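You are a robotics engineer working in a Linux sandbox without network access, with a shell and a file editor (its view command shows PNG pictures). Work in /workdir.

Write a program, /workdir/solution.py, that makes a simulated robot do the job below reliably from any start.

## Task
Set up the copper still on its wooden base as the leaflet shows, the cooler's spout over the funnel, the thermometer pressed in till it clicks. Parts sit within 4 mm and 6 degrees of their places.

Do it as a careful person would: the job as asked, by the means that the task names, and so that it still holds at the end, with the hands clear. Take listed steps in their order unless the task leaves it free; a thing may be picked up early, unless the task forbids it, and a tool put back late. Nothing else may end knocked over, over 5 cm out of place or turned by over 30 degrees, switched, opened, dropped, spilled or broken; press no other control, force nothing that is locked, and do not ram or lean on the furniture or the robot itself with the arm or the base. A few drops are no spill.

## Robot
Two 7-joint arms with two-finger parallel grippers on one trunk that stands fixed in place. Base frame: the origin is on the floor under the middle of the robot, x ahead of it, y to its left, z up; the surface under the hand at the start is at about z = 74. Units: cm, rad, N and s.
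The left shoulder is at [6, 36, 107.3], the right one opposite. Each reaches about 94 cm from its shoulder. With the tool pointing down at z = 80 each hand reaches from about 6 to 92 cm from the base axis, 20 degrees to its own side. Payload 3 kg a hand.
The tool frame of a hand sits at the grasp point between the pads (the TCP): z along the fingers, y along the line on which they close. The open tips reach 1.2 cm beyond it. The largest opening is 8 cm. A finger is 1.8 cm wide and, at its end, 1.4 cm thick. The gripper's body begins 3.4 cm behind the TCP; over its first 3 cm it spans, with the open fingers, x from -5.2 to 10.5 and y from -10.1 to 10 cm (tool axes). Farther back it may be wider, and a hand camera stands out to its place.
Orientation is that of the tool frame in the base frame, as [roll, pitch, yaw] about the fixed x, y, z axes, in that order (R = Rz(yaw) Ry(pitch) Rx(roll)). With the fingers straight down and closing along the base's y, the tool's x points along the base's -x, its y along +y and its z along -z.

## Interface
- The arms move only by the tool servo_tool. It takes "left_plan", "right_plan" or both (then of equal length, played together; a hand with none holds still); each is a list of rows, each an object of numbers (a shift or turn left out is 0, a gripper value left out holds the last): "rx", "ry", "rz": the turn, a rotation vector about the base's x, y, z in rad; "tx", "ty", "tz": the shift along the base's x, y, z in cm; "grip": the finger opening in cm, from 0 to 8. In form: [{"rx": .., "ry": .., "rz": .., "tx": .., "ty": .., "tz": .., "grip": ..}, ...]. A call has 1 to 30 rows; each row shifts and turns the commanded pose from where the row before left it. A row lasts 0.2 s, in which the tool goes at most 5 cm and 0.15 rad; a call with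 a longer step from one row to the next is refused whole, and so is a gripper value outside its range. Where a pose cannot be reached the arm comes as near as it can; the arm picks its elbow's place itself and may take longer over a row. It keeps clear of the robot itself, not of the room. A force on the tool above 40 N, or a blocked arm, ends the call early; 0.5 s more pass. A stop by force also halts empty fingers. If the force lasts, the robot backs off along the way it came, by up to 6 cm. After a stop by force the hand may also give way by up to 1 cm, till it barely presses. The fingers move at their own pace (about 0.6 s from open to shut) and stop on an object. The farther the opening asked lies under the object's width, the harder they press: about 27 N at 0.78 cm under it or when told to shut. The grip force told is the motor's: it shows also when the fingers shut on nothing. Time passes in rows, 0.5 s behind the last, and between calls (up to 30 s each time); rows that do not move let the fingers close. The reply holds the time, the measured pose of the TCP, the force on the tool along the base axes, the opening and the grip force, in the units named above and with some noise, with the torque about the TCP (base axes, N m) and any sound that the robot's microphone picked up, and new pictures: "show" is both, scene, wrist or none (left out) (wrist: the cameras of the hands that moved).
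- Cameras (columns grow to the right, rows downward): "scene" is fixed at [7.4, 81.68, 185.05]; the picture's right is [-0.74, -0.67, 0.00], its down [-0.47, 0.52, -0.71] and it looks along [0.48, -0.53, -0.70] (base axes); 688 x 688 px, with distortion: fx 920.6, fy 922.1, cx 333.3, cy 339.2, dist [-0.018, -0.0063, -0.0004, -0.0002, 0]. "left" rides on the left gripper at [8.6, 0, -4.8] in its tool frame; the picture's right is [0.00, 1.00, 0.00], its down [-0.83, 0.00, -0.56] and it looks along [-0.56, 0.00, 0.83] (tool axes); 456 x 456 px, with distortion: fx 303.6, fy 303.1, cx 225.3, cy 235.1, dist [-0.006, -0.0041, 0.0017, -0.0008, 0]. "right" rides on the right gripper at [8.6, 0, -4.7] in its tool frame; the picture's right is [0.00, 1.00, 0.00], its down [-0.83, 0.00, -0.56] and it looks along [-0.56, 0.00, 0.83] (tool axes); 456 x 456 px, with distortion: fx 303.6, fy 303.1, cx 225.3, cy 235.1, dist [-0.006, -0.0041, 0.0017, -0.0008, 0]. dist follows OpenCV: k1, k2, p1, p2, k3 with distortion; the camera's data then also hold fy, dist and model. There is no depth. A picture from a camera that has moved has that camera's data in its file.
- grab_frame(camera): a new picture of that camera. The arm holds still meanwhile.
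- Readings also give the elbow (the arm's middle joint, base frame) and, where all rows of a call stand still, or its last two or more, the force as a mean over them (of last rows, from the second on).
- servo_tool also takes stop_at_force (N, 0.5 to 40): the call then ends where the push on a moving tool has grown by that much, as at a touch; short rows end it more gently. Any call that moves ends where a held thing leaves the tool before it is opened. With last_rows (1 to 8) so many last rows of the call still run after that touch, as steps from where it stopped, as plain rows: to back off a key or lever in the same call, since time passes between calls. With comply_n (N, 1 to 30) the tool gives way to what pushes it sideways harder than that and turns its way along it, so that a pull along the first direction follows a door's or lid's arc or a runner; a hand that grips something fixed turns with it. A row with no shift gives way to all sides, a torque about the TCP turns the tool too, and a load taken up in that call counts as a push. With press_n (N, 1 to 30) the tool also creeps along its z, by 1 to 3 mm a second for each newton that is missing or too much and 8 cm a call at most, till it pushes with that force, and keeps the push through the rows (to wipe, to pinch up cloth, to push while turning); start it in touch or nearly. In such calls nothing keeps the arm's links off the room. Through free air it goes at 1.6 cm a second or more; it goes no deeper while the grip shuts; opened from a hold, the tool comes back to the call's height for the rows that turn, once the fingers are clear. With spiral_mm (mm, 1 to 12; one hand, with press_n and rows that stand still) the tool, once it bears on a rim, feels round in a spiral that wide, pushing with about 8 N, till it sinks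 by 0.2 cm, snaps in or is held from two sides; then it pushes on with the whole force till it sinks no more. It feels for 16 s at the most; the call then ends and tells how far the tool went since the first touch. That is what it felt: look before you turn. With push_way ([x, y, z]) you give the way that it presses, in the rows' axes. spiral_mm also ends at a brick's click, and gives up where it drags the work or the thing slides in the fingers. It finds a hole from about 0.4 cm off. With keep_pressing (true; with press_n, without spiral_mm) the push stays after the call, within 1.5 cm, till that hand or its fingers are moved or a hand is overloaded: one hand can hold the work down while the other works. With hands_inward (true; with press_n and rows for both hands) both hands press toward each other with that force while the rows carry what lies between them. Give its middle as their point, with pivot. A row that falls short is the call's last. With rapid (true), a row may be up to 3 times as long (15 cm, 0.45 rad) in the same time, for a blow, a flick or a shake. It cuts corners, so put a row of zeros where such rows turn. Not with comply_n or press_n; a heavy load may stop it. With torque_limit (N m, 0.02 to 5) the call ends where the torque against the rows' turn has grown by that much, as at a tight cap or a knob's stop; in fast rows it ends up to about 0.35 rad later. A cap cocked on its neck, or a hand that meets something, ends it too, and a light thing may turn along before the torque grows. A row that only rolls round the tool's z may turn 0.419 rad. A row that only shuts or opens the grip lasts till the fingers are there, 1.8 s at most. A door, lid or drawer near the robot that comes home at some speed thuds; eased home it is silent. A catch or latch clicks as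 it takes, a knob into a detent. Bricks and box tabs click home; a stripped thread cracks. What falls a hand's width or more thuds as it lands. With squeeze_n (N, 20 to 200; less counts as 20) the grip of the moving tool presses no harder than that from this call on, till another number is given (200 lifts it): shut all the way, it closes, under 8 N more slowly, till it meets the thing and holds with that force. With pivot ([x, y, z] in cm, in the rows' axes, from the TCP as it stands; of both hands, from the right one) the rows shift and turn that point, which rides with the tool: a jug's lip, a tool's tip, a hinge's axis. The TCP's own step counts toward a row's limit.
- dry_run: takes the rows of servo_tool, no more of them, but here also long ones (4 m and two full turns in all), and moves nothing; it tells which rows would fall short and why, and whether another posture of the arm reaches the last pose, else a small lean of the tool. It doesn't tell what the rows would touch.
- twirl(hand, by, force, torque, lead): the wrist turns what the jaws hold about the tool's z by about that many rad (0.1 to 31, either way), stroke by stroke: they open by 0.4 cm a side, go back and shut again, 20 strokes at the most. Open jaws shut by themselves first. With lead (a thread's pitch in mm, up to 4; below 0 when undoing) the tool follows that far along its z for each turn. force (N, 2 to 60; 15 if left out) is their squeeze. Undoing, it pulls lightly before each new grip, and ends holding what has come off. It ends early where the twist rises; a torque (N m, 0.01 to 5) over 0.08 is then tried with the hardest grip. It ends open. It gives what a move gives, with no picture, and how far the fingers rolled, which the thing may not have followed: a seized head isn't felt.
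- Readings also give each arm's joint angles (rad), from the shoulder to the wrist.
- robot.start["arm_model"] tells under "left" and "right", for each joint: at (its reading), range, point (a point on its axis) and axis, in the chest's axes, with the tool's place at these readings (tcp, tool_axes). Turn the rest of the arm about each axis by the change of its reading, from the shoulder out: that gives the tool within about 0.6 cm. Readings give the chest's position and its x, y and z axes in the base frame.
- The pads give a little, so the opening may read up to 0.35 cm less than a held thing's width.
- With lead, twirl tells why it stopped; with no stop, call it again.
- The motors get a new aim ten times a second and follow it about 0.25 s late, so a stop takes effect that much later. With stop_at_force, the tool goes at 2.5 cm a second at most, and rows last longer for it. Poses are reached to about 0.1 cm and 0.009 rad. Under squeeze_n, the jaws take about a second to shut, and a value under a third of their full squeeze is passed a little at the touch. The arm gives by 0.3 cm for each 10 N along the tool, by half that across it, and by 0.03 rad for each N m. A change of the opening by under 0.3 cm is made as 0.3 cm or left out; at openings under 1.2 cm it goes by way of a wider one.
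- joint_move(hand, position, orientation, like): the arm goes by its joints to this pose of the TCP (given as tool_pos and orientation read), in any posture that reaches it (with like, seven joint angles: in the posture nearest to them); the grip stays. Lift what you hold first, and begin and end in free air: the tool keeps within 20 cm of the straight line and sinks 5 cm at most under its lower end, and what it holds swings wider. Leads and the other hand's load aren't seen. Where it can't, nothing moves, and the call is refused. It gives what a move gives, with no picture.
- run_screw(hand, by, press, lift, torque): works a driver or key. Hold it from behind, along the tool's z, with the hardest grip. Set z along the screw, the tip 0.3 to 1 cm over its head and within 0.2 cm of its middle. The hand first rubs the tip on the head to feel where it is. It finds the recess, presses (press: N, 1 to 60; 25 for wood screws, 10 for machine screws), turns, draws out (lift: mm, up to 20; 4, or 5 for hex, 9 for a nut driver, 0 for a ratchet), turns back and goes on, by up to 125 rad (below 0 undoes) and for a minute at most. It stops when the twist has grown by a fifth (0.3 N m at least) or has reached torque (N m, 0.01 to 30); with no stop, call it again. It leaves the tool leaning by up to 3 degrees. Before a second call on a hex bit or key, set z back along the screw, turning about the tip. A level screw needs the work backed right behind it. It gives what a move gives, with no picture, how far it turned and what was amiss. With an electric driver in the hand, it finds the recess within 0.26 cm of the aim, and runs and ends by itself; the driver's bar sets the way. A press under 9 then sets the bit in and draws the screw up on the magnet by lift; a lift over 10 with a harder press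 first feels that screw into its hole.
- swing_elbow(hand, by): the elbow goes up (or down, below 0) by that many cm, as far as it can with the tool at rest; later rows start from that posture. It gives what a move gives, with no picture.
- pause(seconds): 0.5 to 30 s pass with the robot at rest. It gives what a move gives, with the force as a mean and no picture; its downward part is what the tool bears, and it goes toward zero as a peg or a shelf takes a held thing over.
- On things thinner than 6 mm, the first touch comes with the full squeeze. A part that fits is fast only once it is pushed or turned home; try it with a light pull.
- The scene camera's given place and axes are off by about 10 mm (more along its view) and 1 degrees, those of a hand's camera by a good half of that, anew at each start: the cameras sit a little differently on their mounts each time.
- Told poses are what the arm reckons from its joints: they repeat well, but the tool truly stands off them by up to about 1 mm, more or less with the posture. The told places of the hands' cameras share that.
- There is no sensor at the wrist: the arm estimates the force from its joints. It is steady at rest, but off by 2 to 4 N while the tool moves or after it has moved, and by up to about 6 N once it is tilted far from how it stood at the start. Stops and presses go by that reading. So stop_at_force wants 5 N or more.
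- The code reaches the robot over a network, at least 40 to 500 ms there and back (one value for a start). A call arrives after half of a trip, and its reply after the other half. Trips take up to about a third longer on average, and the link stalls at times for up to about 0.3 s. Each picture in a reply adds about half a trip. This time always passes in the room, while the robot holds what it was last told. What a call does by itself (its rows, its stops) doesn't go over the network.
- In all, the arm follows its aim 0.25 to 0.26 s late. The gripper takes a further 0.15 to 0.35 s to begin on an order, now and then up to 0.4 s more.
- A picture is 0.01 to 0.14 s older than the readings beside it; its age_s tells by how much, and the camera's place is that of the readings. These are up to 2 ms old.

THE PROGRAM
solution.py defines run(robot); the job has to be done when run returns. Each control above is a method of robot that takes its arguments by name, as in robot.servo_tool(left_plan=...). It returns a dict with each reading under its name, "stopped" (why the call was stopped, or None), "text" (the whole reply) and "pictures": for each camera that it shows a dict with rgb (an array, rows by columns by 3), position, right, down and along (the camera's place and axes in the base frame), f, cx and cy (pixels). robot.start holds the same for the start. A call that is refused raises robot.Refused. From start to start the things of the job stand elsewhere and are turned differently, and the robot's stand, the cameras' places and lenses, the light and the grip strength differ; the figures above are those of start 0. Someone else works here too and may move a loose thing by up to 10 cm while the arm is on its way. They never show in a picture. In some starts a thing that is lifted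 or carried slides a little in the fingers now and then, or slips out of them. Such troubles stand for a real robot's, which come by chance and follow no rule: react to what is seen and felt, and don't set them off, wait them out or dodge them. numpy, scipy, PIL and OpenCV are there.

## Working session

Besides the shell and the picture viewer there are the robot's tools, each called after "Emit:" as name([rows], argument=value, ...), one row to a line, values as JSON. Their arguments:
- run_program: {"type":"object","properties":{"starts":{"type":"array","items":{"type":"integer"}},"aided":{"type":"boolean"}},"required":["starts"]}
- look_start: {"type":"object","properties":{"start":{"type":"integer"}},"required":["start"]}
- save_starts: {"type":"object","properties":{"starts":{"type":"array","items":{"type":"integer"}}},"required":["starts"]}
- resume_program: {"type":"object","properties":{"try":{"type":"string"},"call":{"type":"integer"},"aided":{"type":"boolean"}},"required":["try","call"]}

Start 0 reads:
time_s: 0.0
left_tool_pos: [50.85, 23.15, 102.94]
left_orientation: [-3.142, 0.0, 3.142]
left_force: [0.0, 0.0, 0.0]
left_moment: [0.0, 0.0, 0.0]
left_gripper_width: 8.02
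left_grip_force: 0.0
left_joint angles: [0.171, -0.192, 0.106, 2.398, 0.024, 0.934, 0.26]
left_elbow: [7.9, 34.79, 139.89]
right_tool_pos: [61.06, -18.31, 102.32]
right_orientation: [-3.141, 0.0, -3.141]
right_force: [0.0, 0.0, 0.0]
right_moment: [0.0, 0.0, 0.0]
right_gripper_width: 8.02
right_grip_force: 0.1
right_joint angles: [0.234, 0.138, 0.079, 2.023, -0.012, 0.983, 0.321]
right_elbow: [17.98, -32.49, 137.5]
chest position: [0.0, -0.01, 107.3]
chest axes: [[1.0, 0.0, 0.0], [0.0, 1.0, 0.0], [0.0, 0.0, 1.0]]
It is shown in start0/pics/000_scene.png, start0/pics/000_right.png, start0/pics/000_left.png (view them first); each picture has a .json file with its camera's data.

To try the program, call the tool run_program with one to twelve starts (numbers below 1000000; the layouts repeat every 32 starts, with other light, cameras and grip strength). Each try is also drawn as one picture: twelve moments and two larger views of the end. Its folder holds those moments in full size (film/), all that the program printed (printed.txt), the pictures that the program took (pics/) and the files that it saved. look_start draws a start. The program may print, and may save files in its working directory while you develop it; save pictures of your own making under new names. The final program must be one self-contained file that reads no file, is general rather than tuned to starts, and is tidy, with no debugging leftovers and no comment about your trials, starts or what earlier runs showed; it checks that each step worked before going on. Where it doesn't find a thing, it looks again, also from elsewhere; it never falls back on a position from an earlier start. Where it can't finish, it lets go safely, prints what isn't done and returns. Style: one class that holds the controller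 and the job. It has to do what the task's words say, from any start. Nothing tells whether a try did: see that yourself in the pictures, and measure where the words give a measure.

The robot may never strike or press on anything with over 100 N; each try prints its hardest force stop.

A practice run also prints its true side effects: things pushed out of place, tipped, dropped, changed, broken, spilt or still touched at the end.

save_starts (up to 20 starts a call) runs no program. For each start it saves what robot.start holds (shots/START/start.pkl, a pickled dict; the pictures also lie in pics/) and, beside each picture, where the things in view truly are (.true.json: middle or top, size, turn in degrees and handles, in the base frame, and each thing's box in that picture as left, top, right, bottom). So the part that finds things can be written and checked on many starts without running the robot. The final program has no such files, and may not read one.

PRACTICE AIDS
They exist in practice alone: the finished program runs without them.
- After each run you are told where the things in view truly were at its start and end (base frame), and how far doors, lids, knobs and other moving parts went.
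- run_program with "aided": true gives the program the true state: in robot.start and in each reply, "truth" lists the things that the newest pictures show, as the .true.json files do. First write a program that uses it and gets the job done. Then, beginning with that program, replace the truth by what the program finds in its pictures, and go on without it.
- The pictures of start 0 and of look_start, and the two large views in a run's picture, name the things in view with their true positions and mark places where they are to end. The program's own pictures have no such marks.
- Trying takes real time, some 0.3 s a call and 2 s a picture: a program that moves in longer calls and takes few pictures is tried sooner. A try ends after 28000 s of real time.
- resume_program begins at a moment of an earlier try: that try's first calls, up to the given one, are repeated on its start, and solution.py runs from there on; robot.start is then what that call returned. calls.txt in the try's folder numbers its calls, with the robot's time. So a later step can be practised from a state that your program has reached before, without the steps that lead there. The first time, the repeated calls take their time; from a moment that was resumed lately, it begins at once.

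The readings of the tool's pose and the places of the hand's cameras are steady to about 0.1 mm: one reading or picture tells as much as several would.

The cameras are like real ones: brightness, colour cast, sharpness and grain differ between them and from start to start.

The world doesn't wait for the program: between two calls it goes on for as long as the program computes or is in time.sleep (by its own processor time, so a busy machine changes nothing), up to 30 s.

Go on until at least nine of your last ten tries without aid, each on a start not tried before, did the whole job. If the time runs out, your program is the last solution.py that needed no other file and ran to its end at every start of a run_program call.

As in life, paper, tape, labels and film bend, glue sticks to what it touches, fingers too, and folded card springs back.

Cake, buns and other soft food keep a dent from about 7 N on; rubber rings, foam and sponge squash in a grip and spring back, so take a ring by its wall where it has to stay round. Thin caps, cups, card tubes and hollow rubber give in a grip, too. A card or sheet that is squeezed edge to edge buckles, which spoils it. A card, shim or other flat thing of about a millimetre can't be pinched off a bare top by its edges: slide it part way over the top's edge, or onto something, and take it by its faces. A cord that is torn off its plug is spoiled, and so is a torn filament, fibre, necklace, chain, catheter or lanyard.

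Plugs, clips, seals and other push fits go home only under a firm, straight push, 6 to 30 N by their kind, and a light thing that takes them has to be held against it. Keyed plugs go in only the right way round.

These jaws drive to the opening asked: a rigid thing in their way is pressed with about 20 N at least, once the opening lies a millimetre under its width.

```bash
cd /workdir; ls -laR . | head -50; cat start0/pics/*.json; nproc; python3 -c "import numpy, scipy, cv2, PIL; print(numpy.__version__, scipy.__version__, cv2.__version__, PIL.__version__)"
```

```text
.:
total 16
drwxr-xr-x  4 agent agent 4096 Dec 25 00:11 .
drwxr-xr-x 22 root  root  4096 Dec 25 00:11 ..
drwxr-xr-x  2 agent agent 4096 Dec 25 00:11 pics
drwxr-xr-x  3 agent agent 4096 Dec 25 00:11 start0

./pics:
total 8
drwxr-xr-x 2 agent agent 4096 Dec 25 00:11 .
drwxr-xr-x 4 agent agent 4096 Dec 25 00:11 ..

./start0:
total 12
drwxr-xr-x 3 agent agent 4096 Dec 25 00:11 .
drwxr-xr-x 4 agent agent 4096 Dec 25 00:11 ..
drwxr-xr-x 2 agent agent 4096 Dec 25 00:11 pics

./start0/pics:
total 1144
drwxr-xr-x 2 agent agent   4096 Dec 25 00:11 .
drwxr-xr-x 3 agent agent   4096 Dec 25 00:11 ..
-rw-r--r-- 1 agent agent    272 Jan  1  1970 000_left.json
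-rw-r--r-- 1 agent agent 254814 Jan  1  1970 000_left.png
-rw-r--r-- 1 agent agent    273 Jan  1  1970 000_right.json
-rw-r--r-- 1 agent agent 261817 Jan  1  1970 000_right.png
-rw-r--r-- 1 agent agent    274 Jan  1  1970 000_scene.json
-rw-r--r-- 1 agent agent 629719 Jan  1  1970 000_scene.png
{"position": [42.28, 23.03, 107.87], "right": [-0.0011, 1.0, 0.0008], "down": [0.8272, 0.0005, 0.5619], "along": [0.5619, 0.0013, -0.8272], "f": 303.6, "cx": 225.3, "cy": 235.1, "fy": 303.1, "dist": [-0.006, -0.0041, 0.0017, -0.0008, 0], "model": "radial", "age_s": 0.031}{"position": [52.55, -18.43, 107.07], "right": [0.0003, 1.0, 0.0005], "down": [0.8266, -0.0005, 0.5628], "along": [0.5628, 0.0002, -0.8266], "f": 303.6, "cx": 225.3, "cy": 235.1, "fy": 303.1, "dist": [-0.006, -0.0041, 0.0017, -0.0008, 0], "model": "radial", "age_s": 0.038}{"position": [7.4, 81.68, 185.05], "right": [-0.7392, -0.6735, 0.0], "down": [-0.4729, 0.5191, -0.712], "along": [0.4795, -0.5263, -0.7022], "f": 920.6, "cx": 333.3, "cy": 339.2, "fy": 922.1, "dist": [-0.018, -0.0063, -0.0004, -0.0002, 0], "model": "radial", "age_s": 0.024}2
2.3.5 1.16.1 4.12.0 12.3.0
```

View /workdir/start0/pics/000_scene.png

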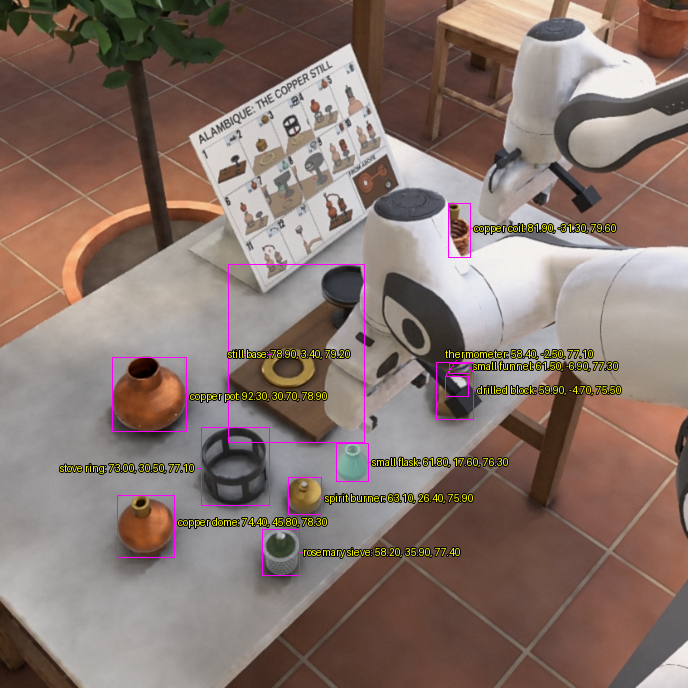

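View /workdir/start0/pics/000_right.png

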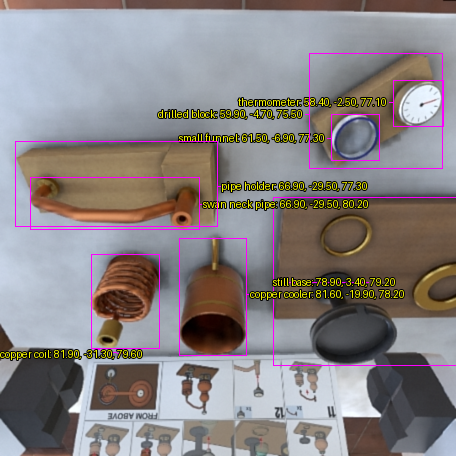

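View /workdir/start0/pics/000_left.png

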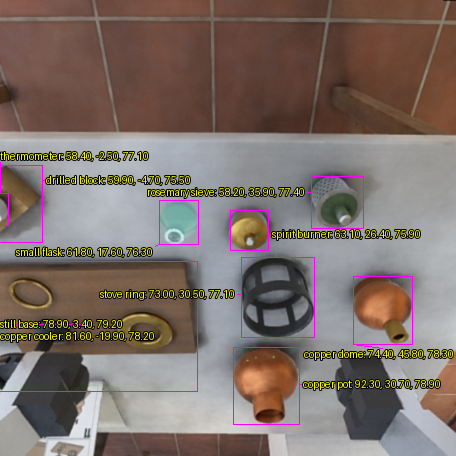

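Emit:
save_starts(starts=[0,1,2,3,4,5,6,7,8,9,10,11,12,13,14,15,16,17,18,19])

```text
shots/0: start.pkl, pics/000_scene.true.json, pics/000_right.true.json, pics/000_left.true.json
shots/1: start.pkl, pics/000_scene.true.json, pics/000_right.true.json, pics/000_left.true.json
shots/2: start.pkl, pics/000_scene.true.json, pics/000_right.true.json, pics/000_left.true.json
shots/3: start.pkl, pics/000_scene.true.json, pics/000_right.true.json, pics/000_left.true.json
shots/4: start.pkl, pics/000_scene.true.json, pics/000_right.true.json, pics/000_left.true.json
shots/5: start.pkl, pics/000_scene.true.json, pics/000_right.true.json, pics/000_left.true.json
shots/6: start.pkl, pics/000_scene.true.json, pics/000_right.true.json, pics/000_left.true.json
shots/7: start.pkl, pics/000_scene.true.json, pics/000_right.true.json, pics/000_left.true.json
shots/8: start.pkl, pics/000_scene.true.json, pics/000_right.true.json, pics/000_left.true.json
shots/9: start.pkl, pics/000_scene.true.json, pics/000_right.true.json, pics/000_left.true.json
shots/10: start.pkl, pics/000_scene.true.json, pics/000_right.true.json, pics/000_left.true.json
shots/11: start.pkl, pics/000_scene.true.json, pics/000_right.true.json, pics/000_left.true.json
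shots/12: start.pkl, pics/000_scene.true.json, pics/000_right.true.json, pics/000_left.true.json
shots/13: start.pkl, pics/000_scene.true.json, pics/000_right.true.json, pics/000_left.true.json
shots/14: start.pkl, pics/000_scene.true.json, pics/000_right.true.json, pics/000_left.true.json
shots/15: start.pkl, pics/000_scene.true.json, pics/000_right.true.json, pics/000_left.true.json
shots/16: start.pkl, pics/000_scene.true.json, pics/000_right.true.json, pics/000_left.true.json
shots/17: start.pkl, pics/000_scene.true.json, pics/000_right.true.json, pics/000_left.true.json
shots/18: start.pkl, pics/000_scene.true.json, pics/000_right.true.json, pics/000_left.true.json
shots/19: start.pkl, pics/000_scene.true.json, pics/000_right.true.json, pics/000_left.true.json
```

Emit:
look_start(start=1)

```text
time_s: 0.0
left_tool_pos: [63.34, 22.72, 109.51]
left_orientation: [3.142, 0.0, -3.141]
left_force: [0.0, 0.0, 0.0]
left_moment: [0.0, 0.0, 0.0]
left_gripper_width: 8.0
left_grip_force: 0.0
left_joint angles: [0.126, 0.106, 0.106, 1.873, -0.012, 1.162, 0.236]
left_elbow: [17.31, 33.7, 137.88]
right_tool_pos: [63.47, -27.01, 109.49]
right_orientation: [-3.141, 0.0, 3.141]
right_force: [0.0, 0.0, 0.0]
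right_moment: [0.0, 0.0, 0.0]
right_gripper_width: 8.0
right_grip_force: 0.0
right_joint angles: [0.093, 0.086, 0.065, 1.901, -0.007, 1.157, 0.159]
right_elbow: [16.8, -34.51, 138.11]
chest position: [0.01, -0.0, 107.28]
chest axes: [[1.0, 0.0, 0.0], [0.0, 1.0, 0.0], [0.0, 0.0, 1.0]]
pictures: runs/002_start1/pics/000_scene.png, runs/002_start1/pics/000_right.png, runs/002_start1/pics/000_left.png
```

```bash
cd /workdir; ls shots/0 shots/0/pics; python3 -c "
import json,pickle
for c in ['scene','left','right']:
    d=json.load(open(f'shots/0/pics/000_{c}.true.json'))
    print(c)
    if isinstance(d,dict):
        for k,v in d.items():
            if isinstance(v,list):
                print(k)
                for x in v: print('  ',x)
            else: print(k,v)
    else:
        for x in d: print('  ',x)
s=pickle.load(open('shots/0/start.pkl','rb'))
for k,v in s.items():
    if k!='pictures': print(k,v)
print({k:{a:(b if a!='rgb' else b.shape) for a,b in v.items()} for k,v in s['pictures'].items()})
"
```

```text
shots/0:
pics
start.pkl

shots/0/pics:
000_left.json
000_left.png
000_left.true.json
000_right.json
000_right.png
000_right.true.json
000_scene.json
000_scene.png
000_scene.true.json
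scene
time_s 0.0
things
   {'name': 'still base', 'centre': [78.9, 3.4, 79.2], 'size': [30.0, 19.0, 10.5], 'yaw': -88.0, 'tilt': 0, 'foot_top_z': [74.0, 84.5], 'box': [228, 264, 364, 442]}
   {'name': 'spirit burner', 'centre': [63.1, 26.4, 75.9], 'size': [4.8, 4.8, 3.9], 'yaw': -73.0, 'tilt': 0, 'foot_top_z': [74.0, 77.9], 'box': [288, 477, 321, 514]}
   {'name': 'stove ring', 'centre': [73.0, 30.5, 77.1], 'size': [9.3, 9.3, 6.2], 'yaw': -84.0, 'tilt': 0, 'foot_top_z': [74.0, 80.2], 'box': [201, 427, 269, 505]}
   {'name': 'copper pot', 'centre': [92.3, 30.7, 78.9], 'size': [11.3, 11.3, 9.8], 'yaw': -114.0, 'tilt': 0, 'foot_top_z': [74.0, 83.8], 'box': [112, 357, 186, 431]}
   {'name': 'rosemary sieve', 'centre': [58.2, 35.9, 77.4], 'size': [5.0, 5.0, 6.8], 'yaw': -110.0, 'tilt': 0, 'foot_top_z': [74.0, 80.8], 'box': [262, 529, 299, 575]}
   {'name': 'copper dome', 'centre': [74.4, 45.8, 78.3], 'size': [7.7, 7.7, 8.6], 'yaw': -64.0, 'tilt': 0, 'foot_top_z': [74.0, 82.6], 'box': [117, 495, 174, 557]}
   {'name': 'small flask', 'centre': [61.8, 17.6, 76.3], 'size': [4.8, 4.8, 4.7], 'yaw': -87.0, 'tilt': 0, 'foot_top_z': [74.0, 78.7], 'box': [336, 443, 368, 481]}
   {'name': 'small funnel', 'centre': [61.5, -6.9, 77.3], 'size': [3.8, 3.6, 2.9], 'yaw': -56.0, 'tilt': 0, 'foot_top_z': [75.9, 78.8], 'box': [449, 363, 469, 373]}
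   {'name': 'copper cooler', 'centre': [81.6, -19.9, 78.2], 'size': [8.0, 12.7, 8.5], 'yaw': -91.0, 'tilt': 0, 'foot_top_z': [74.0, 82.5]}
   {'name': 'copper coil', 'centre': [81.9, -31.3, 79.6], 'size': [7.2, 7.2, 11.2], 'yaw': -97.0, 'tilt': 0, 'foot_top_z': [74.0, 85.2], 'box': [448, 203, 470, 257]}
   {'name': 'swan neck pipe', 'centre': [66.9, -29.5, 80.2], 'size': [17.1, 2.1, 9.2], 'yaw': -87.0, 'tilt': 0, 'foot_top_z': [75.6, 84.8]}
   {'name': 'thermometer', 'centre': [58.4, -2.5, 77.1], 'size': [3.4, 3.4, 4.4], 'yaw': -56.0, 'tilt': 0, 'foot_top_z': [74.9, 79.3], 'box': [445, 376, 468, 396]}
   {'name': 'pipe holder', 'centre': [66.9, -29.5, 77.3], 'size': [19.6, 6.4, 6.6], 'yaw': -87.0, 'tilt': 0, 'foot_top_z': [74.0, 80.6]}
   {'name': 'drilled block', 'centre': [59.9, -4.7, 75.5], 'size': [10.0, 5.0, 3.0], 'yaw': -56.0, 'tilt': 0, 'foot_top_z': [74.0, 77.0], 'box': [436, 362, 473, 419]}
left
time_s 0.0
things
   {'name': 'still base', 'centre': [78.9, 3.4, 79.2], 'size': [30.0, 19.0, 10.5], 'yaw': -88.0, 'tilt': 0, 'foot_top_z': [74.0, 84.5], 'box': [-14, 261, 197, 391]}
   {'name': 'spirit burner', 'centre': [63.1, 26.4, 75.9], 'size': [4.8, 4.8, 3.9], 'yaw': -73.0, 'tilt': 0, 'foot_top_z': [74.0, 77.9], 'box': [230, 210, 268, 250]}
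   {'name': 'stove ring', 'centre': [73.0, 30.5, 77.1], 'size': [9.3, 9.3, 6.2], 'yaw': -84.0, 'tilt': 0, 'foot_top_z': [74.0, 80.2], 'box': [241, 257, 314, 337]}
   {'name': 'copper pot', 'centre': [92.3, 30.7, 78.9], 'size': [11.3, 11.3, 9.8], 'yaw': -114.0, 'tilt': 0, 'foot_top_z': [74.0, 83.8], 'box': [233, 347, 299, 424]}
   {'name': 'rosemary sieve', 'centre': [58.2, 35.9, 77.4], 'size': [5.0, 5.0, 6.8], 'yaw': -110.0, 'tilt': 0, 'foot_top_z': [74.0, 80.8], 'box': [311, 176, 363, 228]}
   {'name': 'copper dome', 'centre': [74.4, 45.8, 78.3], 'size': [7.7, 7.7, 8.6], 'yaw': -64.0, 'tilt': 0, 'foot_top_z': [74.0, 82.6], 'box': [353, 276, 412, 344]}
   {'name': 'small flask', 'centre': [61.8, 17.6, 76.3], 'size': [4.8, 4.8, 4.7], 'yaw': -87.0, 'tilt': 0, 'foot_top_z': [74.0, 78.7], 'box': [159, 200, 198, 244]}
   {'name': 'small funnel', 'centre': [61.5, -6.9, 77.3], 'size': [3.8, 3.6, 2.9], 'yaw': -56.0, 'tilt': 0, 'foot_top_z': [75.9, 78.8]}
   {'name': 'copper cooler', 'centre': [81.6, -19.9, 78.2], 'size': [8.0, 12.7, 8.5], 'yaw': -91.0, 'tilt': 0, 'foot_top_z': [74.0, 82.5], 'box': [-14, 322, -6, 346]}
   {'name': 'copper coil', 'centre': [81.9, -31.3, 79.6], 'size': [7.2, 7.2, 11.2], 'yaw': -97.0, 'tilt': 0, 'foot_top_z': [74.0, 85.2]}
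   {'name': 'swan neck pipe', 'centre': [66.9, -29.5, 80.2], 'size': [17.1, 2.1, 9.2], 'yaw': -87.0, 'tilt': 0, 'foot_top_z': [75.6, 84.8]}
   {'name': 'thermometer', 'centre': [58.4, -2.5, 77.1], 'size': [3.4, 3.4, 4.4], 'yaw': -56.0, 'tilt': 0, 'foot_top_z': [74.9, 79.3], 'box': [-14, 193, 8, 225]}
   {'name': 'pipe holder', 'centre': [66.9, -29.5, 77.3], 'size': [19.6, 6.4, 6.6], 'yaw': -87.0, 'tilt': 0, 'foot_top_z': [74.0, 80.6]}
   {'name': 'drilled block', 'centre': [59.9, -4.7, 75.5], 'size': [10.0, 5.0, 3.0], 'yaw': -56.0, 'tilt': 0, 'foot_top_z': [74.0, 77.0], 'box': [-14, 165, 42, 242]}
right
time_s 0.0
things
   {'name': 'still base', 'centre': [78.9, 3.4, 79.2], 'size': [30.0, 19.0, 10.5], 'yaw': -88.0, 'tilt': 0, 'foot_top_z': [74.0, 84.5], 'box': [273, 197, 463, 365]}
   {'name': 'spirit burner', 'centre': [63.1, 26.4, 75.9], 'size': [4.8, 4.8, 3.9], 'yaw': -73.0, 'tilt': 0, 'foot_top_z': [74.0, 77.9]}
   {'name': 'stove ring', 'centre': [73.0, 30.5, 77.1], 'size': [9.3, 9.3, 6.2], 'yaw': -84.0, 'tilt': 0, 'foot_top_z': [74.0, 80.2]}
   {'name': 'copper pot', 'centre': [92.3, 30.7, 78.9], 'size': [11.3, 11.3, 9.8], 'yaw': -114.0, 'tilt': 0, 'foot_top_z': [74.0, 83.8]}
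   {'name': 'rosemary sieve', 'centre': [58.2, 35.9, 77.4], 'size': [5.0, 5.0, 6.8], 'yaw': -110.0, 'tilt': 0, 'foot_top_z': [74.0, 80.8]}
   {'name': 'copper dome', 'centre': [74.4, 45.8, 78.3], 'size': [7.7, 7.7, 8.6], 'yaw': -64.0, 'tilt': 0, 'foot_top_z': [74.0, 82.6]}
   {'name': 'small flask', 'centre': [61.8, 17.6, 76.3], 'size': [4.8, 4.8, 4.7], 'yaw': -87.0, 'tilt': 0, 'foot_top_z': [74.0, 78.7]}
   {'name': 'small funnel', 'centre': [61.5, -6.9, 77.3], 'size': [3.8, 3.6, 2.9], 'yaw': -56.0, 'tilt': 0, 'foot_top_z': [75.9, 78.8], 'box': [331, 114, 379, 160]}
   {'name': 'copper cooler', 'centre': [81.6, -19.9, 78.2], 'size': [8.0, 12.7, 8.5], 'yaw': -91.0, 'tilt': 0, 'foot_top_z': [74.0, 82.5], 'box': [179, 238, 246, 355]}
   {'name': 'copper coil', 'centre': [81.9, -31.3, 79.6], 'size': [7.2, 7.2, 11.2], 'yaw': -97.0, 'tilt': 0, 'foot_top_z': [74.0, 85.2], 'box': [91, 254, 159, 348]}
   {'name': 'swan neck pipe', 'centre': [66.9, -29.5, 80.2], 'size': [17.1, 2.1, 9.2], 'yaw': -87.0, 'tilt': 0, 'foot_top_z': [75.6, 84.8], 'box': [30, 177, 199, 229]}
   {'name': 'thermometer', 'centre': [58.4, -2.5, 77.1], 'size': [3.4, 3.4, 4.4], 'yaw': -56.0, 'tilt': 0, 'foot_top_z': [74.9, 79.3], 'box': [393, 80, 443, 126]}
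   {'name': 'pipe holder', 'centre': [66.9, -29.5, 77.3], 'size': [19.6, 6.4, 6.6], 'yaw': -87.0, 'tilt': 0, 'foot_top_z': [74.0, 80.6], 'box': [15, 141, 217, 226]}
   {'name': 'drilled block', 'centre': [59.9, -4.7, 75.5], 'size': [10.0, 5.0, 3.0], 'yaw': -56.0, 'tilt': 0, 'foot_top_z': [74.0, 77.0], 'box': [309, 53, 442, 168]}
stopped None
text time_s: 0.0
left_tool_pos: [50.85, 23.15, 102.94]
left_orientation: [-3.142, 0.0, 3.142]
left_force: [0.0, 0.0, 0.0]
left_moment: [0.0, 0.0, 0.0]
left_gripper_width: 8.02
left_grip_force: 0.0
left_joint angles: [0.171, -0.192, 0.106, 2.398, 0.024, 0.934, 0.26]
left_elbow: [7.9, 34.79, 139.89]
right_tool_pos: [61.06, -18.31, 102.32]
right_orientation: [-3.141, 0.0, -3.141]
right_force: [0.0, 0.0, 0.0]
right_moment: [0.0, 0.0, 0.0]
right_gripper_width: 8.02
right_grip_force: 0.1
right_joint angles: [0.234, 0.138, 0.079, 2.023, -0.012, 0.983, 0.321]
right_elbow: [17.98, -32.49, 137.5]
chest position: [0.0, -0.01, 107.3]
chest axes: [[1.0, 0.0, 0.0], [0.0, 1.0, 0.0], [0.0, 0.0, 1.0]]
time_s 0.0
left_tool_pos [50.85, 23.15, 102.94]
left_orientation [-3.142, 0.0, 3.142]
left_force [0.0, 0.0, 0.0]
left_moment [0.0, 0.0, 0.0]
left_gripper_width 8.02
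left_grip_force 0.0
left_joint angles [0.171, -0.192, 0.106, 2.398, 0.024, 0.934, 0.26]
left_elbow [7.9, 34.79, 139.89]
right_tool_pos [61.06, -18.31, 102.32]
right_orientation [-3.141, 0.0, -3.141]
right_force [0.0, 0.0, 0.0]
right_moment [0.0, 0.0, 0.0]
right_gripper_width 8.02
right_grip_force 0.1
right_joint angles [0.234, 0.138, 0.079, 2.023, -0.012, 0.983, 0.321]
right_elbow [17.98, -32.49, 137.5]
chest position [0.0, -0.01, 107.3]
chest axes [[1.0, 0.0, 0.0], [0.0, 1.0, 0.0], [0.0, 0.0, 1.0]]
arm_model {'left': {'at': [0.17052, -0.19146, 0.10612, 2.39896, 0.02478, 0.9341, 0.2604], 'range': [[-2.86234, 2.86234], [-1.72788, 1.72788], [-2.86234, 2.86234], [0.10472, 3.03687], [-2.86234, 2.86234], [-0.57596, 3.12414], [-3.64774, 2.07694]], 'point': [[6.0, 36.0, 0.0], [6.0, 36.0, 0.0], [0.08, 37.02, 31.02], [7.86, 34.79, 32.58], [42.37, 25.4, 16.35], [42.37, 25.4, 16.35], [50.87, 23.14, 5.64]], 'axis': [[0.0, 0.0, -1.0], [0.1698, 0.9855, 0.0], [0.1875, -0.0323, -0.9817], [0.2714, 0.9623, 0.0202], [-0.7765, 0.2065, 0.5953], [0.2572, 0.9664, 0.0003], [0.0008, -0.0005, 1.0]], 'slides': [False, False, False, False, False, False, False], 'tcp': [50.86, 23.15, -4.36], 'tool_axes': [[-1.0, -0.0003, 0.0008], [-0.0003, 1.0, 0.0005], [-0.0008, 0.0005, -1.0]]}, 'right': {'at': [0.23475, 0.13788, 0.07854, 2.02214, -0.01274, 0.9821, 0.32044], 'range': [[-2.86234, 2.86234], [-1.72788, 1.72788], [-2.86234, 2.86234], [0.10472, 3.03687], [-2.86234, 2.86234], [-0.57596, 3.12414], [-3.64774, 2.07694]], 'point': [[6.0, -36.0, 0.0], [6.0, -36.0, 0.0], [10.23, -34.99, 31.3], [18.0, -32.47, 30.17], [52.7, -21.09, 15.7], [52.7, -21.09, 15.7], [61.05, -18.32, 5.0]], 'axis': [[0.0, 0.0, 1.0], [-0.2326, 0.9726, 0.0], [0.1337, 0.032, 0.9905], [-0.3075, 0.9515, 0.0108], [0.7895, 0.2614, -0.5553], [-0.3142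, 0.9493, 0.0001], [-0.0002, 0.0001, -1.0]], 'slides': [False, False, False, False, False, False, False], 'tcp': [61.05, -18.32, -5.0], 'tool_axes': [[-1.0, 0.0008, 0.0002], [0.0008, 1.0, 0.0001], [-0.0002, 0.0001, -1.0]]}}
{'scene': {'position': array([  7.4 ,  81.68, 185.05]), 'right': array([-0.7392, -0.6735,  0.    ]), 'down': array([-0.4729,  0.5191, -0.712 ]), 'along': array([ 0.4795, -0.5263, -0.7022]), 'f': 920.6, 'cx': 333.3, 'cy': 339.2, 'fy': 922.1, 'dist': array([-0.018 , -0.0063, -0.0004, -0.0002,  0.    ]), 'model': 'radial', 'age_s': 0.024, 'rgb': (688, 688, 3)}, 'right': {'position': array([ 52.55, -18.43, 107.07]), 'right': array([3.e-04, 1.e+00, 5.e-04]), 'down': array([ 8.266e-01, -5.000e-04,  5.628e-01]), 'along': array([ 5.628e-01,  2.000e-04, -8.266e-01]), 'f': 303.6, 'cx': 225.3, 'cy': 235.1, 'fy': 303.1, 'dist': array([-0.006 , -0.0041,  0.0017, -0.0008,  0.    ]), 'model': 'radial', 'age_s': 0.038, 'rgb': (456, 456, 3)}, 'left': {'position': array([ 42.28,  23.03, 107.87]), 'right': array([-1.1e-03,  1.0e+00,  8.0e-04]), 'down': array([8.272e-01, 5.000e-04, 5.619e-01]), 'along': array([ 0.5619,  0.0013, -0.8272]), 'f': 303.6, 'cx': 225.3, 'cy': 235.1, 'fy': 303.1, 'dist': array([-0.006 , -0.0041,  0.0017, -0.0008,  0.    ]), 'model': 'radial', 'age_s': 0.031, 'rgb': (456, 456, 3)}}
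```

View /workdir/runs/002_start1/pics/000_scene.png

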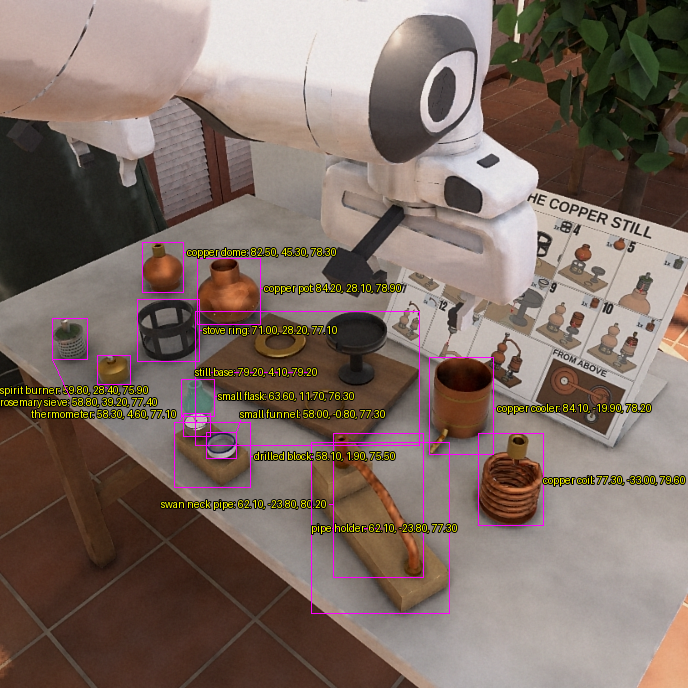

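Emit:
save_starts(starts=[20,21,22,23,24,25,26,27,28,29,30,31])

```text
shots/20: start.pkl, pics/000_scene.true.json, pics/000_right.true.json, pics/000_left.true.json
shots/21: start.pkl, pics/000_scene.true.json, pics/000_right.true.json, pics/000_left.true.json
shots/22: start.pkl, pics/000_scene.true.json, pics/000_right.true.json, pics/000_left.true.json
shots/23: start.pkl, pics/000_scene.true.json, pics/000_right.true.json, pics/000_left.true.json
shots/24: start.pkl, pics/000_scene.true.json, pics/000_right.true.json, pics/000_left.true.json
shots/25: start.pkl, pics/000_scene.true.json, pics/000_right.true.json, pics/000_left.true.json
shots/26: start.pkl, pics/000_scene.true.json, pics/000_right.true.json, pics/000_left.true.json
shots/27: start.pkl, pics/000_scene.true.json, pics/000_right.true.json, pics/000_left.true.json
shots/28: start.pkl, pics/000_scene.true.json, pics/000_right.true.json, pics/000_left.true.json
shots/29: start.pkl, pics/000_scene.true.json, pics/000_right.true.json, pics/000_left.true.json
shots/30: start.pkl, pics/000_scene.true.json, pics/000_right.true.json, pics/000_left.true.json
shots/31: start.pkl, pics/000_scene.true.json, pics/000_right.true.json, pics/000_left.true.json
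```

```bash
cd /workdir; mkdir -p dev; cat > dev/mont.py <<'E'
import pickle,cv2,numpy as np,sys
def load(i): return pickle.load(open(f'/workdir/shots/{i}/start.pkl','rb'))
for cam in ['scene','left','right']:
  for k in range(2):
    ims=[]
    for i in range(16*k,16*k+16):
        try: s=load(i)
        except: ims.append(np.zeros((456,456,3),np.uint8)); continue
        im=cv2.resize(s['pictures'][cam]['rgb'],(456,456),interpolation=cv2.INTER_AREA)[:,:,::-1].copy()
        cv2.putText(im,str(i),(5,25),0,0.8,(0,255,255),2)
        ims.append(im)
    cv2.imwrite(f'/workdir/dev/m_{cam}{k}.png',np.vstack([np.hstack(ims[r*4:r*4+4]) for r in range(4)]))
E
python3 dev/mont.py; python3 -c "
import json,pickle,numpy as np
from collections import defaultdict
D=defaultdict(list)
for i in range(32):
  try:
    s=pickle.load(open(f'shots/{i}/start.pkl','rb'))
  except: continue
  print(i,s['pictures']['scene']['position'],s['pictures']['scene']['f'],s['pictures']['left']['f'],s['left_tool_pos'],s['right_tool_pos'],s['chest position'])
  for t in json.load(open(f'shots/{i}/pics/000_scene.true.json'))['things']:
    D[t['name']].append(t['centre']+t['size']+[t['yaw']]+t['foot_top_z'])
np.set_printoptions(suppress=True,linewidth=200,precision=1)
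for k,v in D.items():
  v=np.array(v);print(k,len(v));print('   ',v.min(0));print('   ',v.max(0))
"
```

```text
0 [  7.4   81.68 185.05] 920.6 303.6 [50.85, 23.15, 102.94] [61.06, -18.31, 102.32] [0.0, -0.01, 107.3]
1 [ 18.81 -56.91 143.26] 687.9 303.6 [63.34, 22.72, 109.51] [63.47, -27.01, 109.49] [0.01, -0.0, 107.28]
2 [ 44.05 -70.65 148.64] 570.9 303.6 [46.61, 25.37, 104.29] [48.42, -17.02, 108.03] [0.02, -0.0, 107.3]
3 [ 40.78  76.06 142.11] 614.2 303.6 [50.07, 21.79, 102.6] [56.59, -25.66, 108.87] [0.02, -0.01, 107.3]
4 [ 22.51 -66.22 142.9 ] 581.1 303.6 [45.22, 25.47, 107.86] [64.83, -19.71, 103.82] [-0.02, 0.01, 107.29]
5 [ 51.08 -77.91 144.82] 583.1 303.6 [55.43, 27.8, 100.13] [51.88, -16.36, 108.39] [0.0, 0.0, 107.3]
6 [ 45.21 -85.76 145.48] 585.4 303.6 [52.41, 30.23, 101.57] [53.22, -17.09, 107.87] [-0.0, -0.0, 107.3]
7 [ 24.63  82.64 188.84] 920.6 303.6 [62.68, 24.76, 101.07] [58.34, -15.68, 109.41] [-0.0, -0.02, 107.3]
8 [ 51.9   55.39 164.9 ] 641.8 303.6 [45.14, 25.91, 102.53] [65.46, -24.62, 106.0] [0.01, 0.0, 107.31]
9 [ 47.48 -16.14 190.31] 645.0 303.6 [59.1, 24.58, 109.66] [47.06, -21.81, 106.54] [-0.01, 0.01, 107.28]
10 [ 62.06 -87.84 146.58] 632.1 303.6 [60.56, 32.55, 102.5] [56.5, -22.03, 107.78] [0.0, 0.0, 107.3]
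11 [ 55.17 -30.24 183.6 ] 615.8 303.6 [57.73, 24.04, 103.41] [62.02, -25.06, 101.05] [0.01, 0.01, 107.3]
12 [ 54.58 -77.24 145.03] 614.4 303.6 [49.37, 23.01, 102.39] [56.12, -20.39, 107.96] [-0.0, 0.03, 107.3]
13 [ -2.11  67.46 189.96] 920.6 303.6 [53.07, 22.4, 100.17] [51.59, -16.43, 104.83] [0.01, -0.0, 107.28]
14 [   4.17 -113.53  115.16] 795.7 303.6 [50.88, 24.16, 105.35] [49.73, -20.05, 98.79] [-0.01, -0.01, 107.31]
15 [ 32.31 111.92 159.69] 884.3 303.6 [51.63, 28.65, 108.61] [63.29, -24.47, 102.99] [-0.01, 0.0, 107.3]
16 [ 40.28 -67.38 150.32] 585.1 303.6 [60.1, 24.73, 106.47] [67.07, -19.83, 101.04] [0.0, -0.01, 107.3]
17 [ -3.88 -86.76 164.89] 920.6 303.6 [56.67, 31.41, 104.65] [58.98, -23.01, 103.51] [0.0, -0.02, 107.32]
18 [   2.57 -117.91  204.52] 920.6 303.6 [57.48, 26.93, 107.88] [60.47, -15.0, 106.53] [0.01, 0.01, 107.29]
19 [ 36.95  19.84 193.8 ] 674.2 303.6 [34.73, 66.63, 100.16] [65.24, -17.27, 106.94] [-0.01, -0.02, 107.31]
20 [ 50.05  79.89 148.46] 668.3 303.6 [48.18, 18.36, 105.96] [56.81, -26.35, 100.17] [-0.0, -0.01, 107.31]
21 [ 57.15  89.71 141.49] 764.3 303.6 [55.46, 24.08, 100.46] [49.95, -16.22, 101.78] [-0.01, 0.01, 107.32]
22 [ 30.51  81.86 190.  ] 920.6 303.6 [56.23, 23.43, 102.56] [50.79, -19.28, 102.83] [-0.01, 0.0, 107.31]
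23 [ 15.97  97.13 175.63] 920.6 303.6 [50.95, 25.16, 104.62] [58.13, -15.0, 104.63] [0.0, -0.02, 107.3]
24 [  10.67 -119.31  198.54] 920.6 303.6 [61.45, 28.8, 100.91] [56.31, -14.71, 108.83] [-0.0, 0.0, 107.29]
25 [ 52.38  57.43 169.72] 665.6 303.6 [50.5, 21.47, 101.1] [52.0, -25.34, 107.49] [0.01, 0.02, 107.29]
26 [ 66.13  78.92 153.56] 643.6 303.6 [51.79, 32.03, 101.76] [57.5, -15.28, 102.47] [0.0, 0.02, 107.31]
27 [ 68.41 -78.   144.97] 812.5 303.6 [51.18, 23.32, 108.25] [54.87, -21.67, 99.32] [0.01, 0.01, 107.32]
28 [ 29.91 149.52 179.88] 920.6 303.6 [54.16, 20.38, 103.26] [54.83, -15.33, 102.38] [0.01, 0.02, 107.32]
29 [ 37.05  83.58 198.65] 920.6 303.6 [56.38, 25.2, 99.32] [52.79, -17.69, 104.69] [-0.01, -0.01, 107.29]
30 [ 38.45 -23.55 185.09] 672.8 303.6 [57.98, 21.84, 104.32] [54.54, -17.45, 100.23] [0.01, 0.01, 107.3]
31 [ 35.13 121.94 202.44] 920.6 303.6 [60.55, 30.17, 102.32] [49.93, -12.31, 103.83] [-0.0, -0.02, 107.3]
still base 32
    [  73.1    3.    79.2   30.    19.    10.5 -104.    74.    84.5]
    [ 80.3   6.7  79.2  30.   19.   10.5 -78.   74.   84.5]
spirit burner 32
    [  56.6   22.1   75.9    4.8    4.8    3.9 -116.    74.    77.9]
    [ 64.4  29.3  75.9   4.8   4.8   3.9 -53.   74.   77.9]
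stove ring 32
    [  70.3   25.8   77.1    9.3    9.3    6.2 -114.    74.    80.2]
    [ 77.1  31.4  77.1   9.3   9.3   6.2 -62.   74.   80.2]
copper pot 32
    [  83.3   22.3   78.9   11.3   11.3    9.8 -119.    74.    83.8]
    [ 95.1  33.1  78.9  11.3  11.3   9.8 -61.   74.   83.8]
rosemary sieve 32
    [  57.1   34.2   77.4    5.     5.     6.8 -122.    74.    80.8]
    [ 72.9  42.3  77.4   5.    5.    6.8 -55.   74.   80.8]
copper dome 32
    [  67.9   40.    78.3    7.7    7.7    8.6 -124.    74.    82.6]
    [ 87.1  46.4  78.3   7.7   7.7   8.6 -64.   74.   82.6]
small flask 32
    [  56.4    2.6   76.3    4.8    4.8    4.7 -127.    74.    78.7]
    [ 63.6  19.5  76.3   4.8   4.8   4.7 -60.   74.   78.7]
small funnel 32
    [  56.8  -11.7   77.3    3.8    3.6    2.9 -124.    75.9   78.8]
    [ 64.    2.6  77.3   3.8   3.6   2.9 -56.   75.9  78.8]
copper cooler 32
    [ 74.3 -20.6  78.2   8.   12.7   8.5 -98.   74.   82.5]
    [ 87.8 -16.2  78.2   8.   12.7   8.5 -73.   74.   82.5]
copper coil 32
    [  70.7  -34.8   79.6    7.2    7.2   11.2 -125.    74.    85.2]
    [ 86.3 -25.4  79.6   7.2   7.2  11.2 -55.   74.   85.2]
swan neck pipe 32
    [  59.   -29.5   80.2   17.1    2.1    9.2 -118.    75.6   84.8]
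    [ 68.9 -18.9  80.2  17.1   2.1   9.2 -59.   75.6  84.8]
thermometer 32
    [  57.3   -6.3   77.1    3.4    3.4    4.4 -124.    74.9   79.3]
    [ 63.9   8.   77.1   3.4   3.4   4.4 -56.   74.9  79.3]
pipe holder 32
    [  59.   -29.5   77.3   19.6    6.4    6.6 -118.    74.    80.6]
    [ 68.9 -18.9  77.3  19.6   6.4   6.6 -59.   74.   80.6]
drilled block 32
    [  57.2   -9.    75.5   10.     5.     3.  -124.    74.    77. ]
    [ 63.8   5.3  75.5  10.    5.    3.  -56.   74.   77. ]
leaflet 2
    [103.4 -23.7  87.3  42.   19.3  26.5 -96.   74.  100.5]
    [106.8 -20.6  87.3  42.   19.3  26.5 -91.   74.  100.5]
```

```bash
cd /workdir; python3 dev/mont.py
```

```text
(no output)
```

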